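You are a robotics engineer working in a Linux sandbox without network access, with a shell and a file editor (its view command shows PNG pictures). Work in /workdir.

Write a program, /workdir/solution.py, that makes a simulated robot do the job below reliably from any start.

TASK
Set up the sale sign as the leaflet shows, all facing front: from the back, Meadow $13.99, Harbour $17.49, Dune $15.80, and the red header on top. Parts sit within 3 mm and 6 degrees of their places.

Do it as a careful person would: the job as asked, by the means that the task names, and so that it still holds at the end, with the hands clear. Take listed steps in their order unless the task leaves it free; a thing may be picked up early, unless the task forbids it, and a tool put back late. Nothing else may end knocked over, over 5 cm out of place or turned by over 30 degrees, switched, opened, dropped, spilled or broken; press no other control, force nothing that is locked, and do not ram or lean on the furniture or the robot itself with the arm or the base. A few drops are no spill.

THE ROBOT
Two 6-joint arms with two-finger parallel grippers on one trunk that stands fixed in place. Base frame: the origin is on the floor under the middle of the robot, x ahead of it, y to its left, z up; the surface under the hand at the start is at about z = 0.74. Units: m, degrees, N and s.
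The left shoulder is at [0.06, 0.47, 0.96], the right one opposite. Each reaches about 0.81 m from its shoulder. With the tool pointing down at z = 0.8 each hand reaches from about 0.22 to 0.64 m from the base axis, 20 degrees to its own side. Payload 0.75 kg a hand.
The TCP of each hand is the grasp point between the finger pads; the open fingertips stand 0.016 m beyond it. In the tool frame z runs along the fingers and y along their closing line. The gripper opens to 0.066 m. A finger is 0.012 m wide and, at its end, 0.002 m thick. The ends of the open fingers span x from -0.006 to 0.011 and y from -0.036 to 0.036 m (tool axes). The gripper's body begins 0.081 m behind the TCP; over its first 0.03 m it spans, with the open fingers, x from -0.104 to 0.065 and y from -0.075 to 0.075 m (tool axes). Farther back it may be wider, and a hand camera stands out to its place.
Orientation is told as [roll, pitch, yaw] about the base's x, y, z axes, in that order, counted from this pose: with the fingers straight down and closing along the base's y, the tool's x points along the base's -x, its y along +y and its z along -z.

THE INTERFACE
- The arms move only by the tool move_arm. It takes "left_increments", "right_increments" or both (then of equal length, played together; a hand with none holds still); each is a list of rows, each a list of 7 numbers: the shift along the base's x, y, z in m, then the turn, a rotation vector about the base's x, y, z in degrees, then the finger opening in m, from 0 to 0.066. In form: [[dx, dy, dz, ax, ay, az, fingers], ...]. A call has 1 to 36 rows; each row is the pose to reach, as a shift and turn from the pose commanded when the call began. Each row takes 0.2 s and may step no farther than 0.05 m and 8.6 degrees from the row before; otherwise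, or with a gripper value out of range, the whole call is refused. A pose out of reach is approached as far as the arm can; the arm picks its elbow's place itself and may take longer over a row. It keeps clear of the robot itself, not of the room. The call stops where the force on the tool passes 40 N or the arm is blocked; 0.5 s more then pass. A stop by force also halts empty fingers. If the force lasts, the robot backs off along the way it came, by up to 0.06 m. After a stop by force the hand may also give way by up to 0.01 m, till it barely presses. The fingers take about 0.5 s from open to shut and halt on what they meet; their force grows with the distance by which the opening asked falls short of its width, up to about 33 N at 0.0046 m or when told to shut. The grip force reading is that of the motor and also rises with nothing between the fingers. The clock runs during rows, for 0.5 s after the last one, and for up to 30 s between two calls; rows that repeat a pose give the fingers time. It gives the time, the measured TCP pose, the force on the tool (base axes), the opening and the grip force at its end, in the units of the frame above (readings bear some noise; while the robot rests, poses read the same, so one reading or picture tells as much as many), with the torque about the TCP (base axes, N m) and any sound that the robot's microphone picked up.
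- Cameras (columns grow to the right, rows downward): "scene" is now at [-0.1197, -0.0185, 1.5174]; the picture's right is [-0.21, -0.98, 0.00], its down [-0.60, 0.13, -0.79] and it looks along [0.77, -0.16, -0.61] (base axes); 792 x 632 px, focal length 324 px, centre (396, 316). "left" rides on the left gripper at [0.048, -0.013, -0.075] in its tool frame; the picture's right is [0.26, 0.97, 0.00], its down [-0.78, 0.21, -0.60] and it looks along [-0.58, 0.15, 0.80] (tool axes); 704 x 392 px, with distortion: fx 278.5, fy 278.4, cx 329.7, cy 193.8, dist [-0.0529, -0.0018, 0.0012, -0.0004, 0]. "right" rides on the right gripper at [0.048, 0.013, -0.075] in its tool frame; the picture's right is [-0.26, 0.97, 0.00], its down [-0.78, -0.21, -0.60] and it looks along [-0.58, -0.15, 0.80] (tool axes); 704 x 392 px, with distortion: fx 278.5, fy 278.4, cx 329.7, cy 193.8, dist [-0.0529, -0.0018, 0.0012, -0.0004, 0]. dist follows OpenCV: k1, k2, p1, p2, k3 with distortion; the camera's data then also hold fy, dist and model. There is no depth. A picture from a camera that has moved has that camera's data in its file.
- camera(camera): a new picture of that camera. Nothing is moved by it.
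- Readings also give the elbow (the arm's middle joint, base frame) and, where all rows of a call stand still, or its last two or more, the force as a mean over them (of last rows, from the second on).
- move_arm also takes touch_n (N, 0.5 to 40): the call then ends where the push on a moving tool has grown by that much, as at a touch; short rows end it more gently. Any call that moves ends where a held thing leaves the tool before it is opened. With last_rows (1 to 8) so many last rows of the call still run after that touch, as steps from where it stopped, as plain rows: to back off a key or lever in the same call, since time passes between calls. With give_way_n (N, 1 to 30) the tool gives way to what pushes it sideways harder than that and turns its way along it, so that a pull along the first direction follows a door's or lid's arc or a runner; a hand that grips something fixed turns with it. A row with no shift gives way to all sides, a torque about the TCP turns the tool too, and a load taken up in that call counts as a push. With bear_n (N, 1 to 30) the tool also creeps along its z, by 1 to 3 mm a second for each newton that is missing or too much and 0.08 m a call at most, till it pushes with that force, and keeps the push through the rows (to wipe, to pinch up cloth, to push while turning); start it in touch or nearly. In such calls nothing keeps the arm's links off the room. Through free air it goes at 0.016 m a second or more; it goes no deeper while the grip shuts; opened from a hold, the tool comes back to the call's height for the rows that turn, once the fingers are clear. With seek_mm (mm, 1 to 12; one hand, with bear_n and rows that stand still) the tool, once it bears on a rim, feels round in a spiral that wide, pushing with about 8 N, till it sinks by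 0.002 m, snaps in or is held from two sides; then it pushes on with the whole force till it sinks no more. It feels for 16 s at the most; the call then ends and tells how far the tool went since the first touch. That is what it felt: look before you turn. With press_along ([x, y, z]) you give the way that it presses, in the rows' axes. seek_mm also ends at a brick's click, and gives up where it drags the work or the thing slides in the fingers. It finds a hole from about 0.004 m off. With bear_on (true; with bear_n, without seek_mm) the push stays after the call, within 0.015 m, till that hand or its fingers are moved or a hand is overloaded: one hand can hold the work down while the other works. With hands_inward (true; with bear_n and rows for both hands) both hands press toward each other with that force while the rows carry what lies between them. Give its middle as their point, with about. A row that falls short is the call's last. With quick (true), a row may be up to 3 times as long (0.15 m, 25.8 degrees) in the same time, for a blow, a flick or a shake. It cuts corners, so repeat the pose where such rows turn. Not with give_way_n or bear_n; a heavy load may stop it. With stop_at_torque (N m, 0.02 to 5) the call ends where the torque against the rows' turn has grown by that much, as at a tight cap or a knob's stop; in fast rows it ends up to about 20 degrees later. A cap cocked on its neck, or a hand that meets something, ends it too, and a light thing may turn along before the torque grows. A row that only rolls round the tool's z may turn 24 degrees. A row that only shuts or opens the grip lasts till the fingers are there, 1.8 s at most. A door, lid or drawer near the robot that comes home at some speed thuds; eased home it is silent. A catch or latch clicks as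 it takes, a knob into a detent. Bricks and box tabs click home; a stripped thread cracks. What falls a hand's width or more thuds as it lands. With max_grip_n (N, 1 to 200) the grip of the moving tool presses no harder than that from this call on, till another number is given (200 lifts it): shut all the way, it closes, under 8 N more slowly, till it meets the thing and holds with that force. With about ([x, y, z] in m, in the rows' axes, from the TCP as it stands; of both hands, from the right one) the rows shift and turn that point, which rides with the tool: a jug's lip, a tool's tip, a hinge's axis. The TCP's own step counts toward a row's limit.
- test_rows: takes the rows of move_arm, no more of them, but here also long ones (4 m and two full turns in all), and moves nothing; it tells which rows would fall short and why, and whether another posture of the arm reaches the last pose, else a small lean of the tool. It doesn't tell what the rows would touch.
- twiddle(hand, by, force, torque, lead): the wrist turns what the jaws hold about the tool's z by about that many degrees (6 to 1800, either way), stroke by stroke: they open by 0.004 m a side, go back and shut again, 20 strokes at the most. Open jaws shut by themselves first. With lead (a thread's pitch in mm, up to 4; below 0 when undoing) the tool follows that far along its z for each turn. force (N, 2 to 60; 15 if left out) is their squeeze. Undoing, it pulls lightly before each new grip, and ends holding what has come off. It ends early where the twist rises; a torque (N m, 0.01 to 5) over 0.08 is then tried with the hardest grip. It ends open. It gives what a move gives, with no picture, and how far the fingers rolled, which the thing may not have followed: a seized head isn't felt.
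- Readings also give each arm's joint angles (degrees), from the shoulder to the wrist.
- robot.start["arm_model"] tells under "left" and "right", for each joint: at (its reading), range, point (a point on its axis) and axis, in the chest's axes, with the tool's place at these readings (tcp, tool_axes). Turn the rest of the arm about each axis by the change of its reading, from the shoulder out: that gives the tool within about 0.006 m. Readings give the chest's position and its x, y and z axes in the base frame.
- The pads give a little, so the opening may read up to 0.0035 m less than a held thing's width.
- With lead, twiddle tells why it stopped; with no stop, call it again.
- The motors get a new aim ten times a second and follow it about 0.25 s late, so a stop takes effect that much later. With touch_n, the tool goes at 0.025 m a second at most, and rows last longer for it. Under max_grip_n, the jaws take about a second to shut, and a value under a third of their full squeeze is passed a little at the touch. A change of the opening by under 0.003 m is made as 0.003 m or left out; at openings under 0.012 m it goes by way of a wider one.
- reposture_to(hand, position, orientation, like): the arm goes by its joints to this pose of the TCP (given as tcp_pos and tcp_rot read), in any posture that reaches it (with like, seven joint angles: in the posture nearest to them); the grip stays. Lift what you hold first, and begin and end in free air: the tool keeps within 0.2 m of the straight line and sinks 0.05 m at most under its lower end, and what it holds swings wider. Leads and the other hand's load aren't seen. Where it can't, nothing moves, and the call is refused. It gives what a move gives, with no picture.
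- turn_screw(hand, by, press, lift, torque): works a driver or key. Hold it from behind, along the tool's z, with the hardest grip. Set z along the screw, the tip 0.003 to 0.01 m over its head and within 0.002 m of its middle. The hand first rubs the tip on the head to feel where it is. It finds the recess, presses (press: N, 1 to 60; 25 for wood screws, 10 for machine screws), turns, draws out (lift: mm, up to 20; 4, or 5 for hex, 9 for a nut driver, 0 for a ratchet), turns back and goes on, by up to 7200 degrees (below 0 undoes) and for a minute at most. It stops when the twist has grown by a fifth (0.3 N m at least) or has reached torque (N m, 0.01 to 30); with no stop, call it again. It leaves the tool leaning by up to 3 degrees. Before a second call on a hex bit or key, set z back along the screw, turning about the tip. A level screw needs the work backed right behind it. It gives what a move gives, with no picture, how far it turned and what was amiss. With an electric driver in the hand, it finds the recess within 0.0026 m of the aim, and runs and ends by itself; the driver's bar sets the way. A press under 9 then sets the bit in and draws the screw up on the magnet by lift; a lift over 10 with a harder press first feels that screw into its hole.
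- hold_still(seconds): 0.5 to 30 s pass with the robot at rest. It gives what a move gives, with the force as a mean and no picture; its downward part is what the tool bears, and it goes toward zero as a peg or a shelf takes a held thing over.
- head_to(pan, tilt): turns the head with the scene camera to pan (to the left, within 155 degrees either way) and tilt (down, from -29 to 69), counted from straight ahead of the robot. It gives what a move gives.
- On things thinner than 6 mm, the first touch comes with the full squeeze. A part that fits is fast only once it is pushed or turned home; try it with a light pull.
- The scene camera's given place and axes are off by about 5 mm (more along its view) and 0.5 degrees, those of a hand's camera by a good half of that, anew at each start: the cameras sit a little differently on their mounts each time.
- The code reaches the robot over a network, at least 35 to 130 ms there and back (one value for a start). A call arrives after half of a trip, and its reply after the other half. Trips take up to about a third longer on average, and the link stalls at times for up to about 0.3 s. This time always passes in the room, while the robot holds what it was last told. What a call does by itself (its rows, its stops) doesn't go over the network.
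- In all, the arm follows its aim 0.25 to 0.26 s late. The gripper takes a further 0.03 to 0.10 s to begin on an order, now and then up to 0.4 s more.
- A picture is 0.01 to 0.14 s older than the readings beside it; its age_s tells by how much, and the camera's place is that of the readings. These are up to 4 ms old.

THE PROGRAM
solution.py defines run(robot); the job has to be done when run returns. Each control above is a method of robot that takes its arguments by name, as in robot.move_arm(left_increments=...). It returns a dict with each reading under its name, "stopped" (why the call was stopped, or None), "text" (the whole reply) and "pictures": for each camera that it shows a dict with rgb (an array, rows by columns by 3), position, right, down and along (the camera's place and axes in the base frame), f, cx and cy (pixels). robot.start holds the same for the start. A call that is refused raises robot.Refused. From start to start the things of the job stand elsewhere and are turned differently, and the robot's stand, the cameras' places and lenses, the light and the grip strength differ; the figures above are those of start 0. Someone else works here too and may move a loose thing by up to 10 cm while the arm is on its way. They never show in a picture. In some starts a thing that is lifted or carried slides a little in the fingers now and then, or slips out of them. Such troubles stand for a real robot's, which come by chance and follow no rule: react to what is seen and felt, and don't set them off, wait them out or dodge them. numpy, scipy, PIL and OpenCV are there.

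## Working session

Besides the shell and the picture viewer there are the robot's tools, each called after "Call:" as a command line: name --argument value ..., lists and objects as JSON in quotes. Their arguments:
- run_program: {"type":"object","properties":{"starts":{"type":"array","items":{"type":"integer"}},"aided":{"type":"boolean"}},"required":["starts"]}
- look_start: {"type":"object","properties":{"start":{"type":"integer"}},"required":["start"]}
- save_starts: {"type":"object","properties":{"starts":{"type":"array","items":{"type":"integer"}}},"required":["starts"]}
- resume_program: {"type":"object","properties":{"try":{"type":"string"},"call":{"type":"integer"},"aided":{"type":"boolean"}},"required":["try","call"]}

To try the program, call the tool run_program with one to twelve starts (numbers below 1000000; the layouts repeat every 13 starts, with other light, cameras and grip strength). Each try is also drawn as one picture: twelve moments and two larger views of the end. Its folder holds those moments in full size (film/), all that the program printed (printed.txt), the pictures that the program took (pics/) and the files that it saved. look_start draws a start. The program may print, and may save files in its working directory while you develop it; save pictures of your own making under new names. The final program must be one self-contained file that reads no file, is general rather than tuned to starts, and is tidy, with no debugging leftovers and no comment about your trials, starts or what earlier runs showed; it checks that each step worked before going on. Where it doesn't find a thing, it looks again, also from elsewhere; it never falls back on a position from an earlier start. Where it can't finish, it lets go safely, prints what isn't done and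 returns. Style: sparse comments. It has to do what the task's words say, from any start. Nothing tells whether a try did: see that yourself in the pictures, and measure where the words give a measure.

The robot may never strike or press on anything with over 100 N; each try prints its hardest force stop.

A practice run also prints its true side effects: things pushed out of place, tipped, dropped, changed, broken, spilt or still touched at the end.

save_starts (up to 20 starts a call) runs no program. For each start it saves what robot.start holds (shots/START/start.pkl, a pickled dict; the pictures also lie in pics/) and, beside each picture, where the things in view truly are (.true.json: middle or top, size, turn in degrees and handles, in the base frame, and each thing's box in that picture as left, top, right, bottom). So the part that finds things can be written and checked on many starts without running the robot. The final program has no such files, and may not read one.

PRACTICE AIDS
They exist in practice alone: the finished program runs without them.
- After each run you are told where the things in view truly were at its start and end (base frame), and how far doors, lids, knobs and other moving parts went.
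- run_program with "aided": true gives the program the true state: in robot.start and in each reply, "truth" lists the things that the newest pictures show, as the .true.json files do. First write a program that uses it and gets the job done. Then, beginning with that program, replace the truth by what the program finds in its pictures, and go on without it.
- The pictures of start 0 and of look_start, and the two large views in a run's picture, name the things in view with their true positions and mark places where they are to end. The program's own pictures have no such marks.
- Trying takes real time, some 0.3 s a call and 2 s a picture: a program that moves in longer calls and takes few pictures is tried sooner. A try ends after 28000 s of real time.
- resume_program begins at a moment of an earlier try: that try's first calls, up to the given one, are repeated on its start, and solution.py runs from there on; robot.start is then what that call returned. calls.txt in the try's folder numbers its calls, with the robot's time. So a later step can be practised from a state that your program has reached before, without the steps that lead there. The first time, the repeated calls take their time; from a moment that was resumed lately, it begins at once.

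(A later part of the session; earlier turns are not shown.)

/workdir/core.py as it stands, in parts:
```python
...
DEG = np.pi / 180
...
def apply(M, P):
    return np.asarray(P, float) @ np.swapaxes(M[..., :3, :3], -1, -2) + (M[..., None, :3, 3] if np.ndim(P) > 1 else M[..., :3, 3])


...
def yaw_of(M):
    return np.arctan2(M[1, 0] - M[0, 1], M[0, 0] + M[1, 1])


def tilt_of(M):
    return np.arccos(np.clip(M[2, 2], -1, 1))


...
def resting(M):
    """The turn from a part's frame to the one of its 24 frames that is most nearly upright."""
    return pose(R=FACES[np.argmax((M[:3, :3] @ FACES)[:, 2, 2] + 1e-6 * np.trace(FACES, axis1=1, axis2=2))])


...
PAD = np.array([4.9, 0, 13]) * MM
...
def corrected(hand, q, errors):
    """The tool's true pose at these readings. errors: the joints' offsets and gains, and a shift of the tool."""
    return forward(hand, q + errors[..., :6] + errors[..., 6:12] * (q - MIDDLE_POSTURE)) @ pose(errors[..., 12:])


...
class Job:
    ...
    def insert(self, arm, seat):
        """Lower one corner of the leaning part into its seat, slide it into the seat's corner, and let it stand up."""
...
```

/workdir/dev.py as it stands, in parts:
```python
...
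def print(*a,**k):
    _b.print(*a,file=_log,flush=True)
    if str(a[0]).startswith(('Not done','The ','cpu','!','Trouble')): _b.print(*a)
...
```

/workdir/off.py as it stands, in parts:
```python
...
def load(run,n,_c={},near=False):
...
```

```bash
cd /workdir; cat src/h_plan.py; cat dev.py st_slip.py sm.py
```

```text
# ---------------------------------------------------------------- planning

RELAY_COST, TURN_COST = 1.2, 10
OTHER_FACES = [turn(axis, a * DEG) for axis, a in ((0, 90), (0, -90), (1, 90), (1, -90), (1, 180))]
UNSEEN_PARTS = pose((0.5, 0, TABLE_Z)), np.array([1, 1, 0.026])
SPOTS = grid(np.arange(0.27, 0.56, 0.035), np.arange(-0.42, 0.5, 0.035), [TABLE_Z])


class Seat:
    """A part's place on the stand. A lean is a pair of angles: to the front, and to the side of the arm."""

    def __init__(self, name, x, y, top):
        self.name, self.half, self.resurveyed = name, MODELS[name].half, False
        self.pose = pose((x, y, top - self.depth + self.half[2]))

    def corner(self, side):
        return self.half * [-1, side, -1]

    def entry(self, side, lean, back, across, height):
        """The leaning part with its lowest corner so many mm from its place, and above the rim."""
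        corner = self.corner(side)
        R = rot(0, -side * lean[1]) @ rot(1, -lean[0])
        return self.pose @ pose(corner + np.array([back, -side * across, height]) * MM + self.depth * UP, R) @ pose(-corner)

    def offset(self, M, side):
        """Back, across and height in mm, as for entry(), of that bottom corner of a part at M."""
        x, y, z = apply(inv(self.pose) @ M, self.corner(side)) - self.corner(side)
        return np.array([x, -side * y, z - self.depth]) / MM


class Pocket(Seat):
    depth = deepest = POCKET_DEPTH
    leans = np.array([[0, 0], [0, 4], [3, 7], [4, 11], [5, 15], [6, 18]]) * DEG

    def __init__(self, name, row, column):
        super().__init__(name, STEP_X[row] + POCKET_X, POCKET_Y[column], STEP_Z[row])
        self.row, self.label = row, f"{name} in the {('front', 'middle', 'back')[row]} row"
        self.entering = np.array([12, 12 if name in DIGITS else 5]) * DEG
        self.lean_costs = self.leans.sum(1) / (11 * DEG if name in DIGITS else 7 * DEG)

    def stroke(self, entering, lean):
        back, across = 8 * np.tan(lean) - [1.5, 2]
        return [(entering, 3.5, 3.5, -4.5), (entering, -1, min(across, -1), -5.5), (lean, back, across, -10)]

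    def entered(self, M, side, tries):
        offset = self.offset(M, side)
        return offset[2] < -2 and norm(offset[:2]) < 4.5

    def nearest(self, M):
        return self.pose


class Slot(Seat):
    label, depth, deepest = "the header", SLOT_DEPTH, 4 * MM
    entering, leans = np.array([8, 2.2]) * DEG, grid(range(8, 20), [0]) * DEG
    lean_costs = (leans[:, 0] - 10 * DEG) / (3 * DEG)

    def __init__(self):
        super().__init__("header", SLOT_X, 0, STEP_Z[3])

    def stroke(self, entering, lean):
        return [(entering, 3.5, 3.5, -3), (entering, -1.5, 3.5, -4.5), (entering, -1, -5.5, -4.5), (lean, -1, -4, -5.5)]

    def entered(self, M, side, tries):
        """Whether the header is over the slot. After a few tries, an end that is still on the rim is left for later."""
        (back, across, height), far = self.offset(M, side), self.offset(M, -side)
        return height < 1.5 and -2.8 < back < 1 and abs(far[0]) < 3.2 and abs(across + 1.1) < (2.1 if tries < 2 else 6)

    def nearest(self, M):
        """The pose nearest to M within the slot's play."""
        pivot = (self.depth / 2 - self.half[2]) * UP
        return self.pose @ pose(pivot, rot(1, np.clip(np.arcsin(M[0, 2]), -4.5 * DEG, 4.5 * DEG))) @ pose(-pivot)


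def room(points, boxes):
    """The least distance of each set of points from the table and the boxes, at most 3 cm."""
    sets = points.reshape(-1, *points.shape[-2:])
    least = np.minimum(sets[..., 2].min(1) - TABLE_Z, 0.03)
    index = np.repeat(np.arange(len(sets)), sets.shape[1])
    P = sets.reshape(-1, 3)
    low = P[:, 2] < TABLE_Z + 0.14
    groups = (P, index), (P[low], index[low])
    for M, half in boxes:
        extent = np.abs(M[:3, :3]) @ half + 0.03
        Q, which = groups[int(M[2, 3] + extent[2] < TABLE_Z + 0.14)]
        near = (np.abs(Q[:, 0] - M[0, 3]) < extent[0]) & (np.abs(Q[:, 1] - M[1, 3]) < extent[1])
        np.minimum.at(least, which[near], (np.abs((Q[near] - M[:3, 3]) @ M[:3, :3]) - half).max(1))
    return least.reshape(points.shape[:-2])


def strain(arm, T):
    """How ill a tool pose suits an arm; infinite where it can't take it."""
    q, reach = arm.readings_for(T), wrist_reach(arm.hand, T)
    cost = (0.4 * (np.maximum(reach - 0.55, 0) / 0.05) ** 2 + (np.maximum(q[..., 1] - 61 * DEG, 0) / (8 * DEG)) ** 2
            + 0.06 * (q[..., 3] ** 2 + q[..., 5] ** 2) + 2 * np.maximum(30 * DEG - q[..., 4], 0))
    able = (((q > LIMITS[0]) & (q < LIMITS[1])).all(-1) & (reach < REACH) & (wrist_radius(arm.hand, T) > 0.23)
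            & (wrist(arm.hand, T)[..., 0] > TRUNK_ROOM) & (arm.side * T[..., 1, 3] > -0.24))
    return np.where(able, cost, np.inf)


def crowding(T, opening, boxes, finger_room=1.5 * MM):
    """A cost for how near the hand comes to other things at the poses T[..., k]; infinite where it would touch."""
    tips = room(apply(T, np.concatenate(fingers(FINGER, opening))), boxes).min(-1) - finger_room
    body = room(apply(T, BODY), boxes).min(-1) - 5 * MM
    cost = np.maximum(1 - tips / (4 * MM), 0) ** 2 + np.maximum(1 - body / (14 * MM), 0) ** 2
    return np.where((tips > 0) & (body > 0), cost, np.inf)


def hovering(T, share=1.0):
    return shifted(T @ pose((0, 0, -0.045 * share)), 0.02 * share * UP)


def opening_for(width):
    return np.minimum(width + 14 * MM, OPEN)


class Grips:
    """Ways to hold a part that lies on a given face: the tool in its frame when taking it, and once it is squared."""

    def __init__(self, half, face=np.eye(4), askew=False):
        rows, thin = [], half.min() < 0.01
        skews = np.array([0] if not askew else np.r_[-36:0:4, 4:37:4] if thin else [-20, -10, 10, 20]) * DEG
        for quarter in range(4):
            frame = face @ turn(2, quarter * np.pi / 2)
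            hx, hy, hz = np.abs(frame[:3, :3].T @ half)
            alongs = [0, -4] if hx < 0.02 else [0, -18, 18] if hx < 0.03 else [0, -45, 45, -86, 86]
            tilt, depth, along, skew = grid(np.arange(-60, 61, 6) * DEG, np.array([23] if thin else [7, 10, 13]) * MM,
                                            np.array(alongs) * MM, skews).T
            pads = np.c_[along - 3 * MM * np.sin(tilt), 0 * along, hz - depth]
            held = frame @ tool_pose(pads, tilt)
            taken = held @ pose(PAD, rot(0, skew)) @ pose(-PAD) if thin else frame @ tool_pose(pads, tilt, skew)
            width = 2 * hy * np.cos(skew) + (0.01 + 0.04 * np.abs(np.sin(skew)) if thin else 0.01 * np.abs(np.sin(skew)))
            cost = 0.6 * tilt ** 2 + 0.3 * np.maximum(-tilt, 0) + 40 * (depth.max() - depth) + (2 if thin else 15) * np.abs(along)
            free = (np.abs(apply(held, BODY)) - half).max(2).min(1) > 6 * MM
            if thin:
                free &= (along <= 0) & (tilt < 31 * DEG)
            rows.append([column[free & (hy < 0.03)] for column in (taken, held, width, cost, 5 * np.abs(skew))])
        self.taken, self.held, self.widths, self.costs, self.skew_costs = map(np.concatenate, zip(*rows))
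        # These lean half way to a face that is nearer to the top, so that the part can be turned onto it.
        self.raising = np.abs(self.held[:, 2, 2] + 0.707 * (2 * face[2, 2] + 1)) < 0.13


def stage_costs(arm, T, openings, boxes, alive=True, finger_room=1.5 * MM):
    """Strain and crowding for each grip's poses T[grip, k]."""
    costs = np.where(alive, strain(arm, T).max(1), np.inf)
    for opening in np.unique(openings):
        chosen = np.isfinite(costs) & (openings == opening)
        if chosen.any():
            costs[chosen] += crowding(T[chosen], opening, boxes, finger_room)
    return costs


class Planner:
    def __init__(self, world):
        self.world = world

    def table_costs(self, arm, thing, T, widths):
        """The cost of taking the part with the tool at each pose."""
        stages = np.stack([T, hovering(T, 0.3), hovering(T, 0.6), hovering(T), shifted(T, 0.04 * UP)], 1)
        return stage_costs(arm, stages, opening_for(widths), self.world.boxes(thing))

    def seat_costs(self, arm, thing, seat, grips):
        """The cost of seating the part with each grip, and the lean with which it is then let go."""
        boxes = [(M, half - 3 * MM * (half.max() < 0.03)) for M, half in self.world.boxes(thing)]
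        openings = 2 * (np.abs(grips[:, :3, 1]) @ seat.half).round(3) + 3 * MM
        least, leans = np.full(len(grips), np.inf), np.zeros((len(grips), 2))
        for lean, cost in zip(seat.leans, seat.lean_costs):
            entering = np.maximum(lean, seat.entering)
            stages = np.array([seat.entry(arm.side, entering, 4, 4, 22), seat.entry(arm.side, entering, 3, 3, -3),
                               seat.entry(arm.side, lean, 0, 0, -seat.deepest / MM)])
            cost = cost + stage_costs(arm, self.world.stand @ stages @ grips[:, None], openings, boxes, least > cost + 0.3, 0.5 * MM)
            leans[cost < least] = lean
            least = np.minimum(least, cost)
        return least, leans

    def free_poses(self, thing, face=np.eye(4)):
        """Poses on the table with room around them, for the part lying on that face."""
        half = np.abs(face[:3, :3].T @ thing.model.half)
        poses = np.concatenate([pose(SPOTS + half[2] * UP, rot(2, yaw * DEG)) for yaw in range(-180, 180, 20)])
        outline = apply(poses, box_points(-half * [1, 1, 0] / MM, half * [1, 1, 0] / MM, 30) + (0.025 - half[2]) * UP)
        free = (room(outline, self.world.boxes(thing)) > 0.024) & (outline[..., 0] > 0.25).all(1) & (np.abs(outline[..., 1]) < 0.46).all(1)
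        return poses[free] @ inv(face)

    def places(self, thing, seat):
        """Free poses for the part, each with the cost of getting it from there to its seat, if it has one."""
        if seat is None:
            poses = self.free_poses(thing, resting(thing.pose))
            return poses, np.zeros(len(poses))
        grips = Grips(thing.model.half)
        costs = [self.seat_costs(arm, thing, seat, grips.held)[0] + 2 * grips.costs for arm in self.world.arms]
        poses, onward = self.onward_costs(thing, np.eye(4), grips, costs)
        if thing.model.bare:
            onward = np.minimum(onward, TURN_COST / 2)
            for face in OTHER_FACES:
                grips = Grips(thing.model.half, face)
                costs = np.where(grips.raising, grips.costs + TURN_COST * (1 - face[2, 2]), np.inf)
                poses, onward = map(np.concatenate, zip((poses, onward), self.onward_costs(thing, face, grips, [costs, costs])))
        return poses[np.isfinite(onward)], onward[np.isfinite(onward)]

    def onward_costs(self, thing, face, grips, costs_by_arm):
        """Free poses on one face, and the least cost of taking the part from each with grips that cost so much."""
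        poses, boxes = self.free_poses(thing, face), self.world.boxes(thing)
        onward = np.full(len(poses), np.inf)
        for arm, costs in zip(self.world.arms, costs_by_arm):
            for i in np.argsort(costs)[:8]:
                if np.isfinite(costs[i]):
                    T = poses @ grips.held[i]
                    total = costs[i] + strain(arm, np.stack([T, hovering(T)], 1)).max(1)
                    better = total < np.minimum(onward, total.min() + 0.8)
                    if better.any():
                        total[better] += crowding(T[better, None], opening_for(grips.widths[i]), boxes)
                        onward = np.where(better, np.minimum(onward, total), onward)
        return poses, onward

    def best_place(self, arm, thing, grip, width, places):
        from_above = (places[0] @ grip)[:, 2, 2] < -0.48
        poses, onward = (column[from_above] for column in places)
        T = poses @ grip
        costs = onward + strain(arm, np.stack([T, hovering(T)], 1)).max(1) + 0.3 * norm(poses[:, :3, 3] - thing.pose[:3, 3], axis=1)
        order = np.argsort(costs)[:25]
        order = order[np.isfinite(costs[order])]
        if not len(order):
            return np.inf, None
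        costs = costs[order] + crowding(np.stack([T[order], hovering(T[order], 0.4)], 1), opening_for(width), self.world.boxes(thing))
        return costs.min(), poses[order[costs.argmin()]]

    def choose(self, thing, seat, places):
        """The best way to take a part: its cost, the arm, the grip, its width, and whether it goes straight to the seat."""
        M, plans = levelled(thing.pose), [(np.inf, None, None, None, False)]
        for askew in (False, True):
            grips = Grips(thing.model.half, resting(M), askew)
            for arm in self.world.arms:
                taking = grips.costs + grips.skew_costs + self.table_costs(arm, thing, M @ grips.taken, grips.widths)
                able = np.flatnonzero(np.isfinite(taking))
                if seat and len(able) and not thing.model.bare:
                    costs = (taking + grips.costs)[able] + self.seat_costs(arm, thing, seat, grips.held[able])[0]
                    i = able[costs.argmin()]
                    plans.append((costs.min(), arm, grips.taken[i], grips.widths[i], True))
                able = able[np.argsort(taking[able])]
                for i in np.r_[able[:10], able[grips.raising[able]][:16]]:
                    cost = taking[i] + RELAY_COST + self.best_place(arm, thing, grips.held[i], grips.widths[i], places)[0]
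                    plans.append((cost, arm, grips.taken[i], grips.widths[i], False))
            best = min(plans, key=lambda plan: plan[0])
            if best[0] < places[1].min(initial=np.inf) + 3:
                break
        return best

    def route(self, arm, goal):
        """Tool poses from where the arm is to the goal, by way of points high enough to clear everything."""
        points = np.concatenate([BODY, *fingers(FINGER, max(arm.gap, arm.opening))])
        if arm.held:
            half = arm.held.model.half / MM
            points = np.r_[points, apply(arm.held.in_tool, box_points(-half, half, 13))]
        boxes, ends = self.world.boxes(arm.held) + [UNSEEN_PARTS], np.array([arm.pose, goal])
        inwards = unit((SHOULDER[arm.hand] - ends[:, :3, 3]) * [1, 1, 0])
        at_ends = np.minimum(room(apply(ends, points), boxes) - 2 * MM, 18 * MM)
        best, least = None, np.inf
        for floor, back in grid((0, 0.1, 0.125, 0.155, 0.19, 0.24), (0, 0.04, 0.1)):
            vias = shifted(ends, back * inwards + np.maximum(TABLE_Z + floor - ends[:, 2, 3], 0)[:, None] * UP)
            vias = shifted(vias, inwards * np.maximum(wrist_reach(arm.hand, vias) - REACH, 0)[:, None])
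            vias = shifted(vias, -inwards * np.maximum(0.235 - wrist_radius(arm.hand, vias), 0)[:, None])
            vias = shifted(vias, -FRONT * np.maximum(TRUNK_ROOM - wrist(arm.hand, vias)[:, :1], 0))
            path = joint_path(arm.hand, np.array([ends[0], *vias, ends[1]]))
            away = norm(path[:, None, :3, 3] - ends[:, :3, 3], axis=2)
            wanted = np.minimum((at_ends + 0.3 * away).min(1), 18 * MM)
            cost = 100 * np.maximum(wanted - room(apply(path, points), boxes), 0).max() + 0.1 * (floor + back)
            if cost < least:
                best, least = path, cost
            if cost <= 0.1 * (floor + back):
                break
        return best

    def view_of(self, pics, thing):
        """The arm and the tool pose from which a part is seen best from the front."""
        best, p = (np.inf, None, None), thing.pose[:3, 3]
        outline = apply(thing.pose, thing.model.corners() * np.array([1, 0.7, 0.4])[:, None, None]).reshape(-1, 3)
        for arm in self.world.arms:
            back, height, tilt, yaw = grid(np.arange(0, 0.21, 0.025), [0.06, 0.09, 0.12], np.arange(6, 55, 12) * DEG, np.arange(-30, 31, 15) * DEG).T
            yaw = yaw + np.arctan2(*(p - SHOULDER[arm.hand])[1::-1]) / 2
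            T = tool_pose(p - back[:, None] * rot(2, yaw)[..., 0] + height[:, None] * UP, tilt, yaw)
            local = apply(inv(T @ arm.mount), outline)
            share = sample(pics[arm].inner(), pics[arm].project(local)).mean(1)
            costs = strain(arm, T) + 6 * norm(local.mean(1), axis=1) + 5 * (1 - share) + 1 - np.cos(yaw)
            for i in np.argsort(costs)[:20]:
                cost = costs[i] + crowding(T[i, None], OPEN, self.world.boxes(), 0.02)
                best = min(best, (cost, arm, T[i]), key=lambda view: view[0])
        return best[1:]

    def next_view(self, pics, interest):
        """The arm and the tool pose from which most of the cells of interest can be seen."""
        best = (0, None, None)
        for arm in self.world.arms:
            pads = grid(np.arange(0.28, 0.68, 0.055), np.arange(-0.62, 0.65, 0.06), [TABLE_Z + RNG.uniform(0.12, 0.15)])
            azimuth = np.arctan2(pads[:, 1] - SHOULDER[arm.hand][1], pads[:, 0] - SHOULDER[arm.hand][0])
            T = np.concatenate([tool_pose(pads, tilt * DEG, azimuth * share) for tilt in (0, 18) for share in (0.2, 0.8)])
            T = T[strain(arm, T) < 0.6]
            gains = in_view(pics[arm], T @ arm.mount, CELLS) @ interest / (1 + norm(T[:, :3, 3] - arm.pose[:3, 3], axis=1))
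            for i in np.argsort(-gains)[:40]:
                if gains[i] > best[0] and crowding(T[i, None], OPEN, self.world.boxes(), 0.02) < 0.01:
                    best = (gains[i], arm, T[i])
        return best[1:]


def joint_path(hand, poses):
    """Tool poses along straight lines in joint space, slow at the ends of each."""
    path, q = [], joints(hand, poses)
    for a, b in zip(q, q[1:]):
        probe = forward(hand, np.linspace(a, b, 9))
        steps = max(norm(np.diff(probe[:, :3, 3], axis=0), axis=1).max() / 0.04, angle_between(probe[:-1], probe[1:]).max() / (7 * DEG))
        if steps > 0.005:
            t = np.linspace(0, 1, int(np.ceil(8 * steps * 1.25)) + 2)[1:, None]
            path.append(forward(hand, a + (b - a) * (t - 0.04 * np.sin(2 * np.pi * t))))
    return np.concatenate(path + [poses[-1:]])


import pickle, time as _time, builtins as _b
_log=open('log.txt','w')
def print(*a,**k):
    _b.print(*a,file=_log,flush=True)
    if str(a[0]).startswith(('Not done','The ','cpu','!','Trouble')): _b.print(*a)
np.set_printoptions(precision=1,suppress=True,linewidth=220)
U=np.r_[[1e3]*3,[1/DEG]*3]; DEV=dict(n=0,calls=0,moves=[],pics=[],verbose=False)
def _wrap(cls,name,after):
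    old=getattr(cls,name)
    def new(self,*a,**k):
        r=old(self,*a,**k); after(self,r,*a,**k); return r
    setattr(cls,name,new)
def _draw(pic,model,K,im,col):
    eye=inv(K)[:3,3]; P,facing=model.edges_from(eye); uv=pic.project(apply(K,P))
    for u in uv[~model.hidden(model.edge,eye)&(sample(pic.free,uv)>.9 if col!=(255,0,255) else (uv>0).all(1)&(uv<[703,391]).all(1))&(facing>.1)]: im[int(u[1]+.5),int(u[0]+.5)]=col
def _looked(w,pic,arm,around=True):
    im=(255*(np.clip(pic.rgb[...,::-1],0,255)/255)**.75).astype('u1').copy(); txt=''
    if pic.stand: _draw(pic,STAND,pic.stand.K,im,(0,255,0)); txt+=' S%.2f/%d'%(pic.stand.support,pic.stand.count)
    if arm.held and not pic.held: txt+=" H%s 0.00/0.00 x"%arm.held.name[:3]
    if pic.held:
        _draw(pic,pic.held.model,pic.held.fit.K,im,(255,0,255)); T=inv(arm.held.in_tool)@pose(PAD); y=T[:3,1]; a=np.arctan2(-y[0],y[1]); r=np.arcsin(y[2]); R=rot(0,-r)@rot(2,-a)@T[:3,:3]
        txt+=' H%s %.2f/%.2f G%s y%.1f r%.1f t%.1f gap%.1f'%(arm.held.name[:3],pic.held.likeness,pic.held.fit.support,T[:3,3]*1e3,a/DEG,r/DEG,np.arctan2(R[0,2],-R[2,2])/DEG,arm.gap*1e3)
    for t in pic.things:
        if t is not arm.held: _draw(pic,t.model,inv(arm.mount)@t.in_tool,im,(0,0,255))
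    txt+=' ['+' '.join(t.name[:3]+('?%s%.1f'%(str(t.pose[:3,2].round(1)).replace(' ',''),np.max(t.votes)) if t.model.bare else '') for t in pic.things)+']'
    for t in pic.things:
        if t.name=='header' and t is not arm.held: txt+=' lean%.1f pitch%.1f z%.0f'%(np.arcsin(t.pose[2,0])/DEG,np.arcsin(t.pose[2,1])/DEG,t.pose[2,3]*1e3)
    seat=DEV.get('seat')
    if seat is not None:
        for t in ([arm.held] if arm.held else pic.things):
            o=untwist(inv(w.stand@seat.pose)@t.pose)*U
            if norm(o[:3])<(55 if arm.held else 30) and t.name==seat.name: txt+=' off%s'%o
    cv2.imwrite('L%03d.jpg'%DEV['n'],im[::-1,::-1]); print('L%d c%d %s%s'%(DEV['n'],DEV['calls'],arm.hand[0],txt)); DEV['n']+=1
    DEV['pics'].append(dict(hand=arm.hand,q=arm.q,gap=arm.gap,errors=arm.errors.copy(),mount=arm.mount,call=DEV['calls'],stand=w.stand,held=arm.held and (arm.held.name,arm.held.in_tool),things=[(t.name,t.pose) for t in w.things]))
_wrap(World,'look',_looked)
_wrap(World,'see_lean',lambda w,r,*a:print('   lean',r[0][:2]/DEG,r[1]))
_follow=Arm.follow
def _f(self,path):
    q0,a0=self.q,self.aim; r=_follow(self,path); e=(apply(self.pose,PAD)-apply(path[-1],PAD))*1e3
    DEV['moves'].append((self.hand,q0,a0,self.readings_for(np.array(path)),self.aim,self.q,self.held and self.held.name))
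    if DEV['verbose']: print('    mv %s n%d to %s err %s %.1fdeg q %s'%(self.hand[0],len(path),(path[-1][:3,3]*1e3).round().astype(int),e,angle_between(self.pose,path[-1])/DEG,(self.q/DEG).round().astype(int)))
    return r
Arm.follow=_f
def _say(name):
    old=getattr(Job,name)
    def new(self,*a,**k):
        if name=='advance':
            if DEV.get('seat') is not a[0]: print('=====',a[0].label,'c%d'%DEV['calls'])
            DEV['seat']=a[0]
        else: print('  --',name,'c%d'%DEV['calls'])
        return old(self,*a,**k)
    setattr(Job,name,new)
for _n in('advance','reach','set_down','insert','straighten','view','drop_in','inspect','balance'):
    if hasattr(Job,_n): _say(_n)
class Counted:
    def __init__(s,r):
        s._r=r; s.start=dict(r.start); s.Refused=r.Refused
        if not all(h in s.start.get('pictures',{}) for h in('left','right')):
            s.start=dict(r.hold_still(seconds=.5)); s.start['pictures']={h:r.camera(camera=h)['pictures'][h] for h in('left','right')}
    def __getattr__(s,n):
        f=getattr(s._r,n)
        def g(**k):
            DEV['calls']+=1; r=f(**k)
            if 'short' in r.get('text','') or 'ound' in r.get('text',''): print('    TEXT',[l for l in r['text'].split('\n') if 'short' in l or 'ound' in l])
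            return r
        return g
def dump(job):
    pickle.dump({k:DEV[k] for k in('moves','pics')},open('dev.pkl','wb'))
    for a in job.arms: print(a.hand,'off',a.errors[:6]/DEG,'gain',a.errors[6:12]/DEG,'shift',a.errors[12:]*1e3)
    if job.world.calibration: print('stand',job.world.calibration.x[30:]*[1e3,1e3,1/DEG])
    print(' '.join('%s(%d,%d,%d,%d)'%(t.name[:3],*(t.pose[:3,3]*1e3),yaw_of(t.pose)/DEG) for t in job.world.things))

_lift=Job.lift; _rng=np.random.default_rng(int(_time.time())); _todo=set(_rng.choice(['meadow','harbour','dune'],2,replace=False))|set(_rng.choice(list('1394750'),4,replace=False))
def _l(self,arm,thing):
    _lift(self,arm,thing)
    if thing.name in _todo:
        _todo.remove(thing.name)
        for _ in range(300):
            p=np.array([_rng.uniform(.36,.5),arm.side*_rng.uniform(0,.33),TABLE_Z+_rng.uniform(.05,.07)]); p[2]+=self.world.ground(p)-TABLE_Z
            T=pose(p,(twist(np.r_[0,0,0,_rng.normal(size=3)*.7])@arm.pose)[:3,:3])
            if np.isfinite(strain(arm,T)) and tilt_of(T@thing.in_tool)>35*DEG and crowding(T[None,None],OPEN,self.world.boxes(thing),.02)[0]<.5 and room(apply(T@thing.in_tool,thing.model.corners()),self.world.boxes(thing))>.015: break
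        else: return
        self.travel(arm,T); print('! drop',thing.name,(p*1e3).round(),'c%d'%DEV['calls'])
        arm.set_opening(OPEN); self.robot.hold_still(seconds=1); arm.set_opening(0); raise Mishap('dropped')
Job.lift=_l
import sys,re,glob
for d in sorted(glob.glob('runs/%s_*'%sys.argv[1])):
    out=''; L=open(d+'/log.txt').read().split('\n'); prevG=None; notes=[]
    for l in L:
        if l.startswith('====='): w=l.split(); out+=' |%s%s'%(w[1][:3] if w[1]!='the' else 'H','' if w[1]=='the' else w[4][0])+'@'+w[-1][1:]+' '
        elif l.startswith('Trouble'): out+='!'; notes.append(l[:110])
        elif l.startswith('  --'): out+={'reach':'T','straighten':'S','inspect':' ?','set_down':'s','insert':'I','drop_in':'d','view':'V','balance':'B','nudge':'N'}.get(l.split()[1],'?'); prevG=None if 'reach' in l else prevG
        elif l.startswith('L'):
            m=re.search(r' H(\w+) (\S+)/(\S+) G\[(.*?)\] y(\S+) r(\S+) t(\S+)',l)
            out+='.'
            if m:
                G=[float(x) for x in m[4].split()]+[float(m[7])]
                if float(m[2])<(.6 if m[1].isdigit() else .5) or float(m[3])<.66: out=out[:-1]+'x'
                if prevG and (max(abs(a-b) for a,b in zip(G[:3],prevG))>2.5 or abs(G[3]-prevG[3])>4): notes.append('%s slip %s->%s'%(l.split()[0],prevG,G))
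                prevG=G
        elif 'TEXT' in l or 'stopped' in l or l.startswith('!'): notes.append(l.strip()[:150])
    print(d[5:],out); [print('    ',n) for n in notes[:8]]
```

```bash
cd /workdir; python3 sm.py 026 | cut -c1-1500; grep -n "=====\|Trouble\|^!" runs/026_start43/log.txt | cut -c1-130
```

```text
026_start41 ............. |meab@48 T..!!.T..s..T.!!.T..s..T..I...d. |9b@129 T..!!...T...sx.T....s..T..s..T..I...d. |9b@223 T..I...d. |3b@246 T..!!.....T....s..T..xsx.T..!T...sx.T.!.T....sx.T..I...d. |1b@384 T..I...d. |harm@403 T..s..T..I...d. |9m@441 T..I...d. |4m@464 T..!!.................T.xsx.T..I...d. |7m@567 T..!!..T..s..T.!.T.!.T..s..T..!T....s..T..s..T...I...d. |1m@702 T..I...d. |dunf@721 T..!!.T..I...d. |0f@753 T..I...d. |8f@774 T..I...d. |5f@796 T..I...d. |1f@817 T..I.x.d. |H@838 V.T..s.B.V.T..I...dV.ST.V.V.ST.V. ?V.V.
     ! drop meadow [ 487. -196.  809.] c56
     Trouble: dropped.
     Trouble: the meadow has left the fingers.
     Trouble: stopped in row 6 (left hand): the held thing left the tool; the commanded pose is now the measured on
     Trouble: the meadow has left the fingers.
     ! drop 9 [369. 155. 806.] c138
     Trouble: dropped.
     Trouble: the 9 has left the fingers.
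026_start43 ............. |meab@48 T..!!.T..s..T...s..T..s..T..I.....d. |1b@147 T..!!..T...sx.T....s..T...!.................T....xs..T...!T..s..T.....sx.T...! |3b@354 T..s..T..I...d. |9b@392 T..s..T..I...d. |9b@429 T..I...d. |harm@447 T..I...d. |1m@466 T....!.T.xs..T..sx.T..s..T..I...d. |7m@551 T..!!.T..s..T..I...d. |4m@601 T..!!...T..sx.T.!..T.....s..T.!.T.xsx.T..I...d. |9m@710 T..s..T..I...d. |dunf@746 T.x!!.T..I...d. |1f@780 T..I...d. |5f@798 T..!!.T...!.....T....!.................T...xs..T...sx.T..xsx!s!s!s!s!s!s!s!s!s!s!s!s!s!s!s!s!s!s!s!s!s!s!s!s!s!s!s!s!s!s!s!s!s!s!s!s!s!s!s!s!s!s!s!s!
     ! drop meadow [ 379. -120.  806.] c58
     Trouble: dropped.
     Trouble: the meadow has left the fingers.
     L27 slip [-0.6, -10.7, -3.9, -41.6]->[0.3, -11.4, -0.6, -46.1]
     ! drop 1 [402. -62. 795.] c156
     Trouble: dropped.
     Trouble: the 1 has left the fingers.
     Trouble: the 1 is not where it was, or can't be reached.
026_start44 ............. |meab@48 T..!!.T..I...d. |1b@83 T..s..T..I...d. |3b@121 T..!!.T.!...T....s..T...s..T..Is..T..I...d. |9b@218 T..!!................................T..s..................................T..I...d. |9b@403 .................T....!..T..sx.T.....s..T.!................T.!.T..s..T.!..T...I...d. |harm@604 T..I...d. |1m@623 T..I...d. |7m@643 T..!!..T...!.T..!.T..xsx.T..I...d. |4m@714 T..!!..T.xs..T.xsx.T..I...d. |9m@783 T..s..T..I...d. |dunf@820 T..!!.T..I...d. |1f@854 T..I...d. |5f@875 T..xs..T..I...d. |8f@916 T.!..T..s..T..I...d. |0f@961 T..I...d. |H@981 V.T..I...dV. ?V.V.V.V.
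     ! drop meadow [377.  -8. 797.] c58
     Trouble: dropped.
     Trouble: the meadow has left the fingers.
     ! drop 3 [396. 294. 794.] c131
     Trouble: dropped.
     Trouble: the 3 has left the fingers.
     Trouble: the 3 is not where it was, or can't be reached.
     L43 slip [-2.1, -1.1, -5.7, 53.6]->[-1.0, 0.7, -3.6, 61.1]
026_start50 ............ |meab@46 T..!!.T..I...d. |1b@81 T..I...d. |3b@102 T..!!.T..!.T....!.T..!.T....sx.T..s..T...xs..T....xsx.T..s.. |9b@241 T..!!.T..s..T..I...d. |9b@292 T..I...d. |harm@312 .T..I...d. |1m@335 T..I...d. |7m@356 T..!!.T....!T..xs..T....!.T...!T.!.T....!................................ |4m@556 T..!!.................T.!................................ |9m@684 T..I...d. |dunf@705 T..!!.T..I...d. |1f@740 T..s..T..I...d. |5f@778 T..s..T..I...d. |8f@817 T..s..T..I...d. |0f@854 T..I...d. |H@875 V.T..s.B.V.T..I...dV. ?V.V.V.V.V. |meab@932  |1b@932  |3b@932 T..I...d. |9b@951  |9b@951  |harm@951  |1m@951  |7m@951 T..xs..T....s..T.!......T..!..T..!.T..xsx.T..sx.T..s..T..I...d. |4m@1097 T..s..T..s..T..I...d. |9m@1152  |dunf@1152  |1f@1152  |5f@1152  |8f@1152  |0f@1152  |H@1152  ?V.V.V.V.V.
     ! drop meadow [377.  -8. 797.] c56
     Trouble: dropped.
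     Trouble: the meadow has left the fingers.
     ! drop 3 [385. 324. 802.] c113
     Trouble: dropped.
     Trouble: the 3 has left the fingers.
     Trouble: the 3 is not where it was, or can't be reached.
     Trouble: the 3 is not where it was, or can't be reached.
14:===== meadow in the back row c48
18:! drop meadow [ 379. -120.  806.] c58
19:Trouble: dropped.
20:Trouble: the meadow has left the fingers.
52:===== 1 in the back row c147
56:! drop 1 [402. -62. 795.] c156
57:Trouble: dropped.
58:Trouble: the 1 has left the fingers.
80:Trouble: the 1 is not where it was, or can't be reached.
111:Trouble: the 1 is not gripped well.
133:Trouble: the 1 is not gripped well.
134:===== 3 in the back row c354
150:===== 9 in the back row c392
166:===== 9 in the back row c429
176:===== harbour in the middle row c447
186:===== 1 in the middle row c466
192:Trouble: the 1 is not where it was, or can't be reached.
221:===== 7 in the middle row c551
225:! drop 7 [404. 117. 806.] c561
226:Trouble: dropped.
227:Trouble: the 7 has left the fingers.
244:===== 4 in the middle row c601
248:! drop 4 [428. 265. 800.] c612
249:Trouble: dropped.
250:Trouble: the 4 has left the fingers.
262:Trouble: the 4 is not where it was, or can't be reached.
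276:Trouble: the 4 is not where it was, or can't be reached.
293:===== 9 in the middle row c710
309:===== dune in the front row c746
313:! drop dune [ 364. -233.  805.] c755
314:Trouble: dropped.
315:Trouble: the dune has left the fingers.
326:===== 1 in the front row c780
336:===== 5 in the front row c798
340:! drop 5 [399. 320. 809.] c809
341:Trouble: dropped.
342:Trouble: the 5 has left the fingers.
348:Trouble: the 5 is not where it was, or can't be reached.
359:Trouble: the 5 is not where it was, or can't be reached.
398:Trouble: stopped in row 5 (right hand): the force on the tool passed its limit at 43 N (the readings are from after the stop);
400:Trouble: there is no room for the 5.
402:Trouble: there is no room for the 5.
404:Trouble: there is no room for the 5.
406:Trouble: there is no room for the 5.
408:Trouble: there is no room for the 5.
410:Trouble: there is no room for the 5.
412:Trouble: there is no room for the 5.
414:Trouble: there is no room for the 5.
416:Trouble: there is no room for the 5.
418:Trouble: there is no room for the 5.
420:Trouble: there is no room for the 5.
422:Trouble: there is no room for the 5.
424:Trouble: there is no room for the 5.
426:Trouble: there is no room for the 5.
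428:Trouble: there is no room for the 5.
430:Trouble: there is no room for the 5.
432:Trouble: there is no room for the 5.
434:Trouble: there is no room for the 5.
436:Trouble: there is no room for the 5.
438:Trouble: there is no room for the 5.
440:Trouble: there is no room for the 5.
442:Trouble: there is no room for the 5.
444:Trouble: there is no room for the 5.
446:Trouble: there is no room for the 5.
448:Trouble: there is no room for the 5.
450:Trouble: there is no room for the 5.
452:Trouble: there is no room for the 5.
454:Trouble: there is no room for the 5.
456:Trouble: there is no room for the 5.
458:Trouble: there is no room for the 5.
460:Trouble: there is no room for the 5.
462:Trouble: there is no room for the 5.
464:Trouble: there is no room for the 5.
466:Trouble: there is no room for the 5.
468:Trouble: there is no room for the 5.
470:Trouble: there is no room for the 5.
472:Trouble: there is no room for the 5.
474:Trouble: there is no room for the 5.
476:Trouble: there is no room for the 5.
478:Trouble: there is no room for the 5.
480:Trouble: there is no room for the 5.
482:Trouble: there is no room for the 5.
484:Trouble: there is no room for the 5.
486:Trouble: there is no room for the 5.
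```

```bash
cd /workdir; sed -n 52,133p runs/026_start43/log.txt | cut -c1-170; echo ...; sed -n 336,400p runs/026_start43/log.txt | cut -c1-190 | grep -v "\[\]$"
```

```text
===== 1 in the back row c147
  -- reach c147
L37 c149 r [1]
L38 c155 r H1 0.87/0.88 G[-3.4  0.1  3.9] y-0.6 r-0.2 t35.6 gap24.8 [0]
! drop 1 [402. -62. 795.] c156
Trouble: dropped.
Trouble: the 1 has left the fingers.
L39 c162 r [1 dun]
L40 c164 r S0.92/1620 [dun 1?[0.6-0.80.]0.2]
  -- reach c164
L41 c166 r S0.79/267 [1?[0.6-0.8-0.2]0.2]
L42 c168 r S0.96/465 [0 1?[0.6-0.8-0.1]0.2]
L43 c173 r S0.95/282 H1 0.00/0.00 x [0]
  -- set_down c173
L44 c175 r S0.98/209 H1 0.50/0.81 G[-0.  -6.3 -2.6] y-89.1 r-0.1 t90.3 gap24.9 [1]
L45 c180 r S1.00/301 [9 1 1?[-0.1.0.2]0.2]
  -- reach c180
L46 c184 l S0.94/836 [dun 1?[0.1.-0.]0.2]
L47 c186 l [1 1?[-0.1.-0.2]0.2]
L48 c190 r S1.00/340 [1 1?[-0.1.-0.1]0.2]
L49 c196 r S0.98/210 H1 0.00/0.00 x [1]
  -- set_down c196
L50 c198 r H1 0.65/0.75 G[ 0.8  1.1 -4.1] y-90.8 r0.3 t70.8 gap24.8 [dun]
L51 c203 r [dun 1?[0.11.0.]0.2]
  -- reach c203
L52 c207 l [dun 1?[0.11.-0.]0.2]
L53 c211 r [dun 1?[1.-0.1-0.]0.1]
L54 c213 r [dun]
Trouble: the 1 is not where it was, or can't be reached.
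L55 c215 r [dun]
L56 c217 r [dun]
L57 c219 r [1]
L58 c221 r [1 dun]
L59 c223 r S0.96/1164 [hea 0] lean-0.2 pitch0.1 z780
L60 c225 r []
L61 c229 l [9 1 1 9 2 7]
L62 c231 l S0.92/836 [4 8 7 2 mea]
L63 c235 r S0.89/1354 [0]
L64 c239 l [9 1 9 2 2]
L65 c243 r []
L66 c247 l [9 1 1 9 2]
L67 c251 r S0.83/362 [hea] lean0.1 pitch-0.2 z781
L68 c253 r [har]
L69 c255 r []
L70 c257 r []
L71 c259 r [dun 1?[1.-0.10.2]0.0]
  -- reach c259
L72 c261 r [dun 1?[-0.1-1.-0.]0.0]
L73 c263 r [1?[0.11.0.2]0.0]
L74 c267 l [dun 1?[-1.0.10.]0.0]
L75 c271 r [1 dun 1?[-1.0.1-0.]0.0]
L76 c276 r H1 0.45/0.83 G[-4.5  1.2 -0.4] y132.3 r89.5 t48.6 gap24.9 [dun]
  -- set_down c276
L77 c278 r S0.90/488 H1 0.00/0.00 x [4]
L78 c283 r S0.92/740 [4 1?[-0.80.60.]0.0]
  -- reach c283
L79 c285 r S0.80/771 [dun 1?[0.8-0.6-0.]-0.1]
L80 c288 r S0.85/235 [1 1?[0.8-0.6-0.]-0.0]
L81 c291 r S0.98/562 [0 dun 1?[0.8-0.60.]-0.0]
Trouble: the 1 is not gripped well.
  -- reach c298
L82 c300 r S0.87/349 [dun 1?[0.8-0.6-0.]-0.0]
L83 c305 r H1 0.64/0.89 G[-0.2 -8.8 -3.3] y90.0 r-1.6 t54.5 gap27.0 []
  -- set_down c305
L84 c308 r H1 0.63/0.67 G[-0.2 -8.6 -3.3] y90.4 r-1.1 t54.5 gap27.0 [9 1 1 9 2]
L85 c313 r [1 9 1?[-0.0.11.]-0.0]
  -- reach c313
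L86 c317 l [9 2 7 1?[-1.-0.30.1]0.3]
L87 c319 l [1 1?[-0.9-0.3-0.1]0.9]
    TEXT ["left hand out of reach, approached as far as the arm can: row 3 (row 3: the arm would meet the robot's body; short by 0.002 m and 3.0 degrees)"]
L88 c321 l S0.99/485 [1 1?[-0.9-0.3-0.2]1.4]
L89 c323 l [4 1 9 2 7 1?[-0.9-0.3-0.]2.0]
L90 c332 l H1 0.00/0.00 x [4 1 9]
  -- set_down c332
L91 c334 l H1 0.55/0.83 G[ 1.  -5.   1.1] y127.6 r-87.3 t-34.1 gap26.7 [9 9]
L92 c339 l [9 1 1 2 1?[-0.5-0.8-0.1]2.4]
  -- reach c339
L93 c341 l [9 1 1 9 2 1?[-0.5-0.8-0.2]2.9]
    TEXT ["left hand out of reach, approached as far as the arm can: row 5 (row 5: the arm would meet the robot's body; short by 0.004 m and 5.0 degrees)"]
L94 c343 l [9 1 1 2 1?[-0.5-0.8-0.2]3.3]
L95 c345 l [9 1 1 9 2 1?[-0.5-0.8-0.2]3.8]
Trouble: the 1 is not gripped well.
...
===== 5 in the front row c798
  -- reach c798
L220 c802 l [5 8]
L221 c808 l H5 0.90/0.92 G[-1.9  0.   1.3] y-0.1 r-0.3 t30.1 gap24.8 [8]
! drop 5 [399. 320. 809.] c809
Trouble: dropped.
Trouble: the 5 has left the fingers.
L222 c815 l [5?[0.9-0.40.2]0.0]
  -- reach c815
L223 c817 l [5?[0.40.90.3]0.0]
L224 c819 l [5?[-0.90.30.2]0.0]
L225 c822 l [1]
Trouble: the 5 is not where it was, or can't be reached.
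L226 c825 l [1]
L229 c831 l [2]
L230 c833 l [1 2 2 5?[-0.90.4-0.]0.3]
  -- reach c833
L231 c835 l [1 5?[0.40.9-0.1]0.0]
L232 c837 l [5?[0.9-0.4-0.1]0.0]
L233 c839 l [5?[0.9-0.4-0.3]0.0]
L234 c841 l [5?[0.9-0.4-0.]0.0]
Trouble: the 5 is not where it was, or can't be reached.
L237 c847 l [2]
L238 c849 l [1 2]
L239 c851 l [2]
L242 c857 l [1 2]
L243 c859 l S0.95/693 [8 2 2]
L244 c861 l [8]
L247 c867 l [1]
L248 c869 l [8 1]
L251 c875 l [5?[0.9-0.40.2]0.0]
  -- reach c875
L252 c877 l [5?[0.40.90.3]0.0]
L253 c879 l [5?[-0.90.40.1]0.0]
L254 c882 l [1 5?[-0.90.40.1]0.0]
  -- set_down c887
L256 c889 l H5 0.66/0.82 G[-0.9  7.1 -0.2] y44.7 r-89.3 t-63.4 gap26.7 [1]
L257 c894 l [1 2 5?[-0.3-0.90.]0.0]
  -- reach c894
L258 c896 l [1 2 2 5?[0.9-0.30.1]0.0]
L259 c898 l [1 5?[0.9-0.30.]0.0]
L260 c907 l H5 0.00/0.00 x [1]
  -- set_down c907
L262 c914 l S0.88/279 [5?[-0.-0.1.]0.1]
  -- reach c914
L263 c918 r [2 5?[-0.80.60.1]0.4]
L264 c920 r [5?[-0.80.60.2]0.1]
  -- set_down c926
L266 c928 r S0.88/1061 H5 0.58/0.76 G[-1.8 -1.   0.6] y178.9 r0.1 t-62.7 gap24.9 [1]
Trouble: stopped in row 5 (right hand): the force on the tool passed its limit at 43 N (the readings are from after the stop); the commanded pose is now the measured one.
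  -- set_down c930
Trouble: there is no room for the 5.
```

```bash
cd /workdir; sed -n 388,400p runs/026_start43/log.txt | cut -c1-190; python3 - <<'E'
import cv2,numpy as np
ims=[cv2.imread('runs/026_start43/L%03d.jpg'%n) for n in (262,264,265,266)]
cv2.imwrite('v/a.png',np.vstack([np.hstack(ims[:2]),np.hstack(ims[2:])]))
E
grep -n "^ *9[23][0-9]\b" runs/026_start43/calls.txt | cut -c1-200 | head -14; ls runs/026_start43 | grep -v "^L"
```

```text
L260 c907 l H5 0.00/0.00 x [1]
  -- set_down c907
L261 c909 l H5 0.55/0.68 G[0.2 5.9 3.6] y-90.6 r-0.4 t59.0 gap26.9 []
L262 c914 l S0.88/279 [5?[-0.-0.1.]0.1]
  -- reach c914
L263 c918 r [2 5?[-0.80.60.1]0.4]
L264 c920 r [5?[-0.80.60.2]0.1]
L265 c926 r H5 0.51/0.85 G[-0.8 -0.6 -0.1] y178.5 r0.5 t-60.0 gap24.9 []
  -- set_down c926
L266 c928 r S0.88/1061 H5 0.58/0.76 G[-1.8 -1.   0.6] y178.9 r0.1 t-62.7 gap24.9 [1]
Trouble: stopped in row 5 (right hand): the force on the tool passed its limit at 43 N (the readings are from after the stop); the commanded pose is now the measured one.
  -- set_down c930
Trouble: there is no room for the 5.
920:920 1860.9 s camera
921:921 1862.9 s move_arm
922:922 1864.0 s move_arm
923:923 1865.4 s move_arm
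924:924 1866.4 s move_arm
925:925 1868.1 s move_arm
926:926 1868.2 s camera
927:927 1876.2 s move_arm
928:928 1876.2 s camera
929:929 1878.0 s move_arm
930:930 1878.8 s reposture_to
calls.txt
dev.pkl
film
film.png
log.txt
pics
printed.txt
solution.py
```

View /workdir/v/a.png

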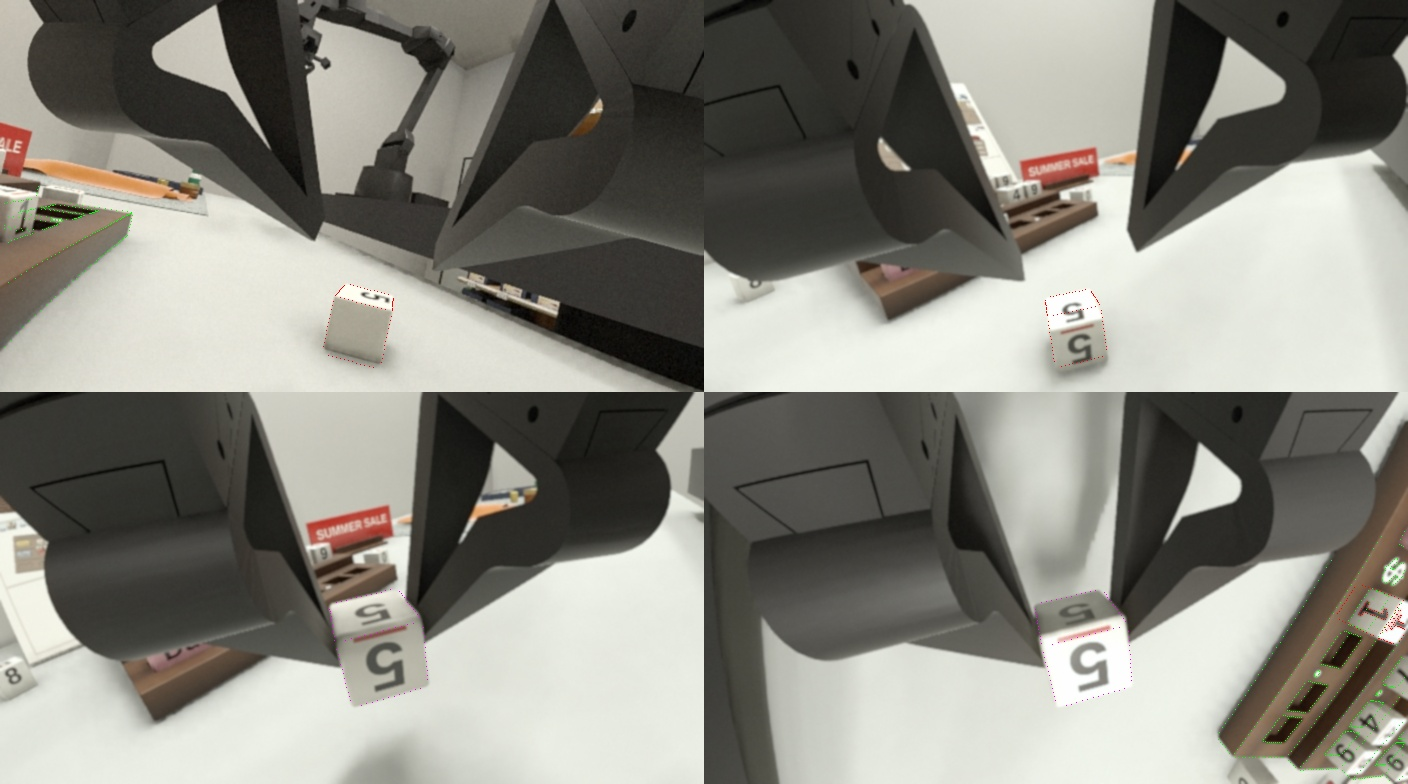

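```bash
cd /workdir; python3 - <<'E'
import cv2,numpy as np
ims=[cv2.imread('runs/026_start43/L%03d.jpg'%n) for n in (54,81,95,225)]
cv2.imwrite('v/a.png',np.vstack([np.hstack(ims[:2]),np.hstack(ims[2:])]))
E
python3 - <<'E'
import pickle,numpy as np,sys
sys.path.insert(0,'/workdir')
from core import *
D=pickle.load(open('/workdir/runs/026_start43/dev.pkl','rb'))
for n in (81,82,95,225,266):
    p=D['pics'][n]; T=corrected(p['hand'],p['q'],p['errors']); print(n,p['hand'],(apply(T,PAD)*1e3).round(),'z axis',T[:3,2].round(2),'y',T[:3,1].round(2),'gap',p['gap'],(p['q']/DEG).round())
    print('   ',[(a,(M[:3,3]*1e3).round().tolist(),round(yaw_of(M@resting(M))/DEG)) for a,M in p['things'] if tilt_of(M)>.3 or norm(M[:3,3]-apply(T,PAD))<.1])
E
```

```text
81 right [ 408. -104.  814.] z axis [-0. -0. -1.] y [ 0.57  0.82 -0.  ] gap 0.0398 [ 46.  39. -14.   0.  66.  80.]
    [('1', [413.0, -105.0, 748.0], -128)]
82 right [ 424. -130.  808.] z axis [-0.32  0.51 -0.8 ] y [0.74 0.66 0.12] gap 0.0409 [27. 41. -7. 41. 66. 52.]
    [('1', [409.0, -105.0, 748.0], -128)]
95 left [277. 180. 819.] z axis [ 0.08  0.35 -0.93] y [0.6  0.73 0.33] gap 0.0419 [-61.  26.  12.  15.  67. -29.]
    [('1', [272.0, 185.0, 752.0], -121)]
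225 left [332. 347. 820.] z axis [ 0.46  0.16 -0.87] y [-0.18 -0.95 -0.27] gap 0.0407 [-43.   3.  55.  58.  29. 102.]
    [('5', [355.0, 355.0, 761.0], -19)]
266 right [ 303. -142.  792.] z axis [ 0.4  -0.77 -0.49] y [-0.88 -0.48  0.02] gap 0.0249 [ 72.  55. -17. -38. 101. -37.]
    [('5', [304.0, -144.0, 792.0], -61)]
```

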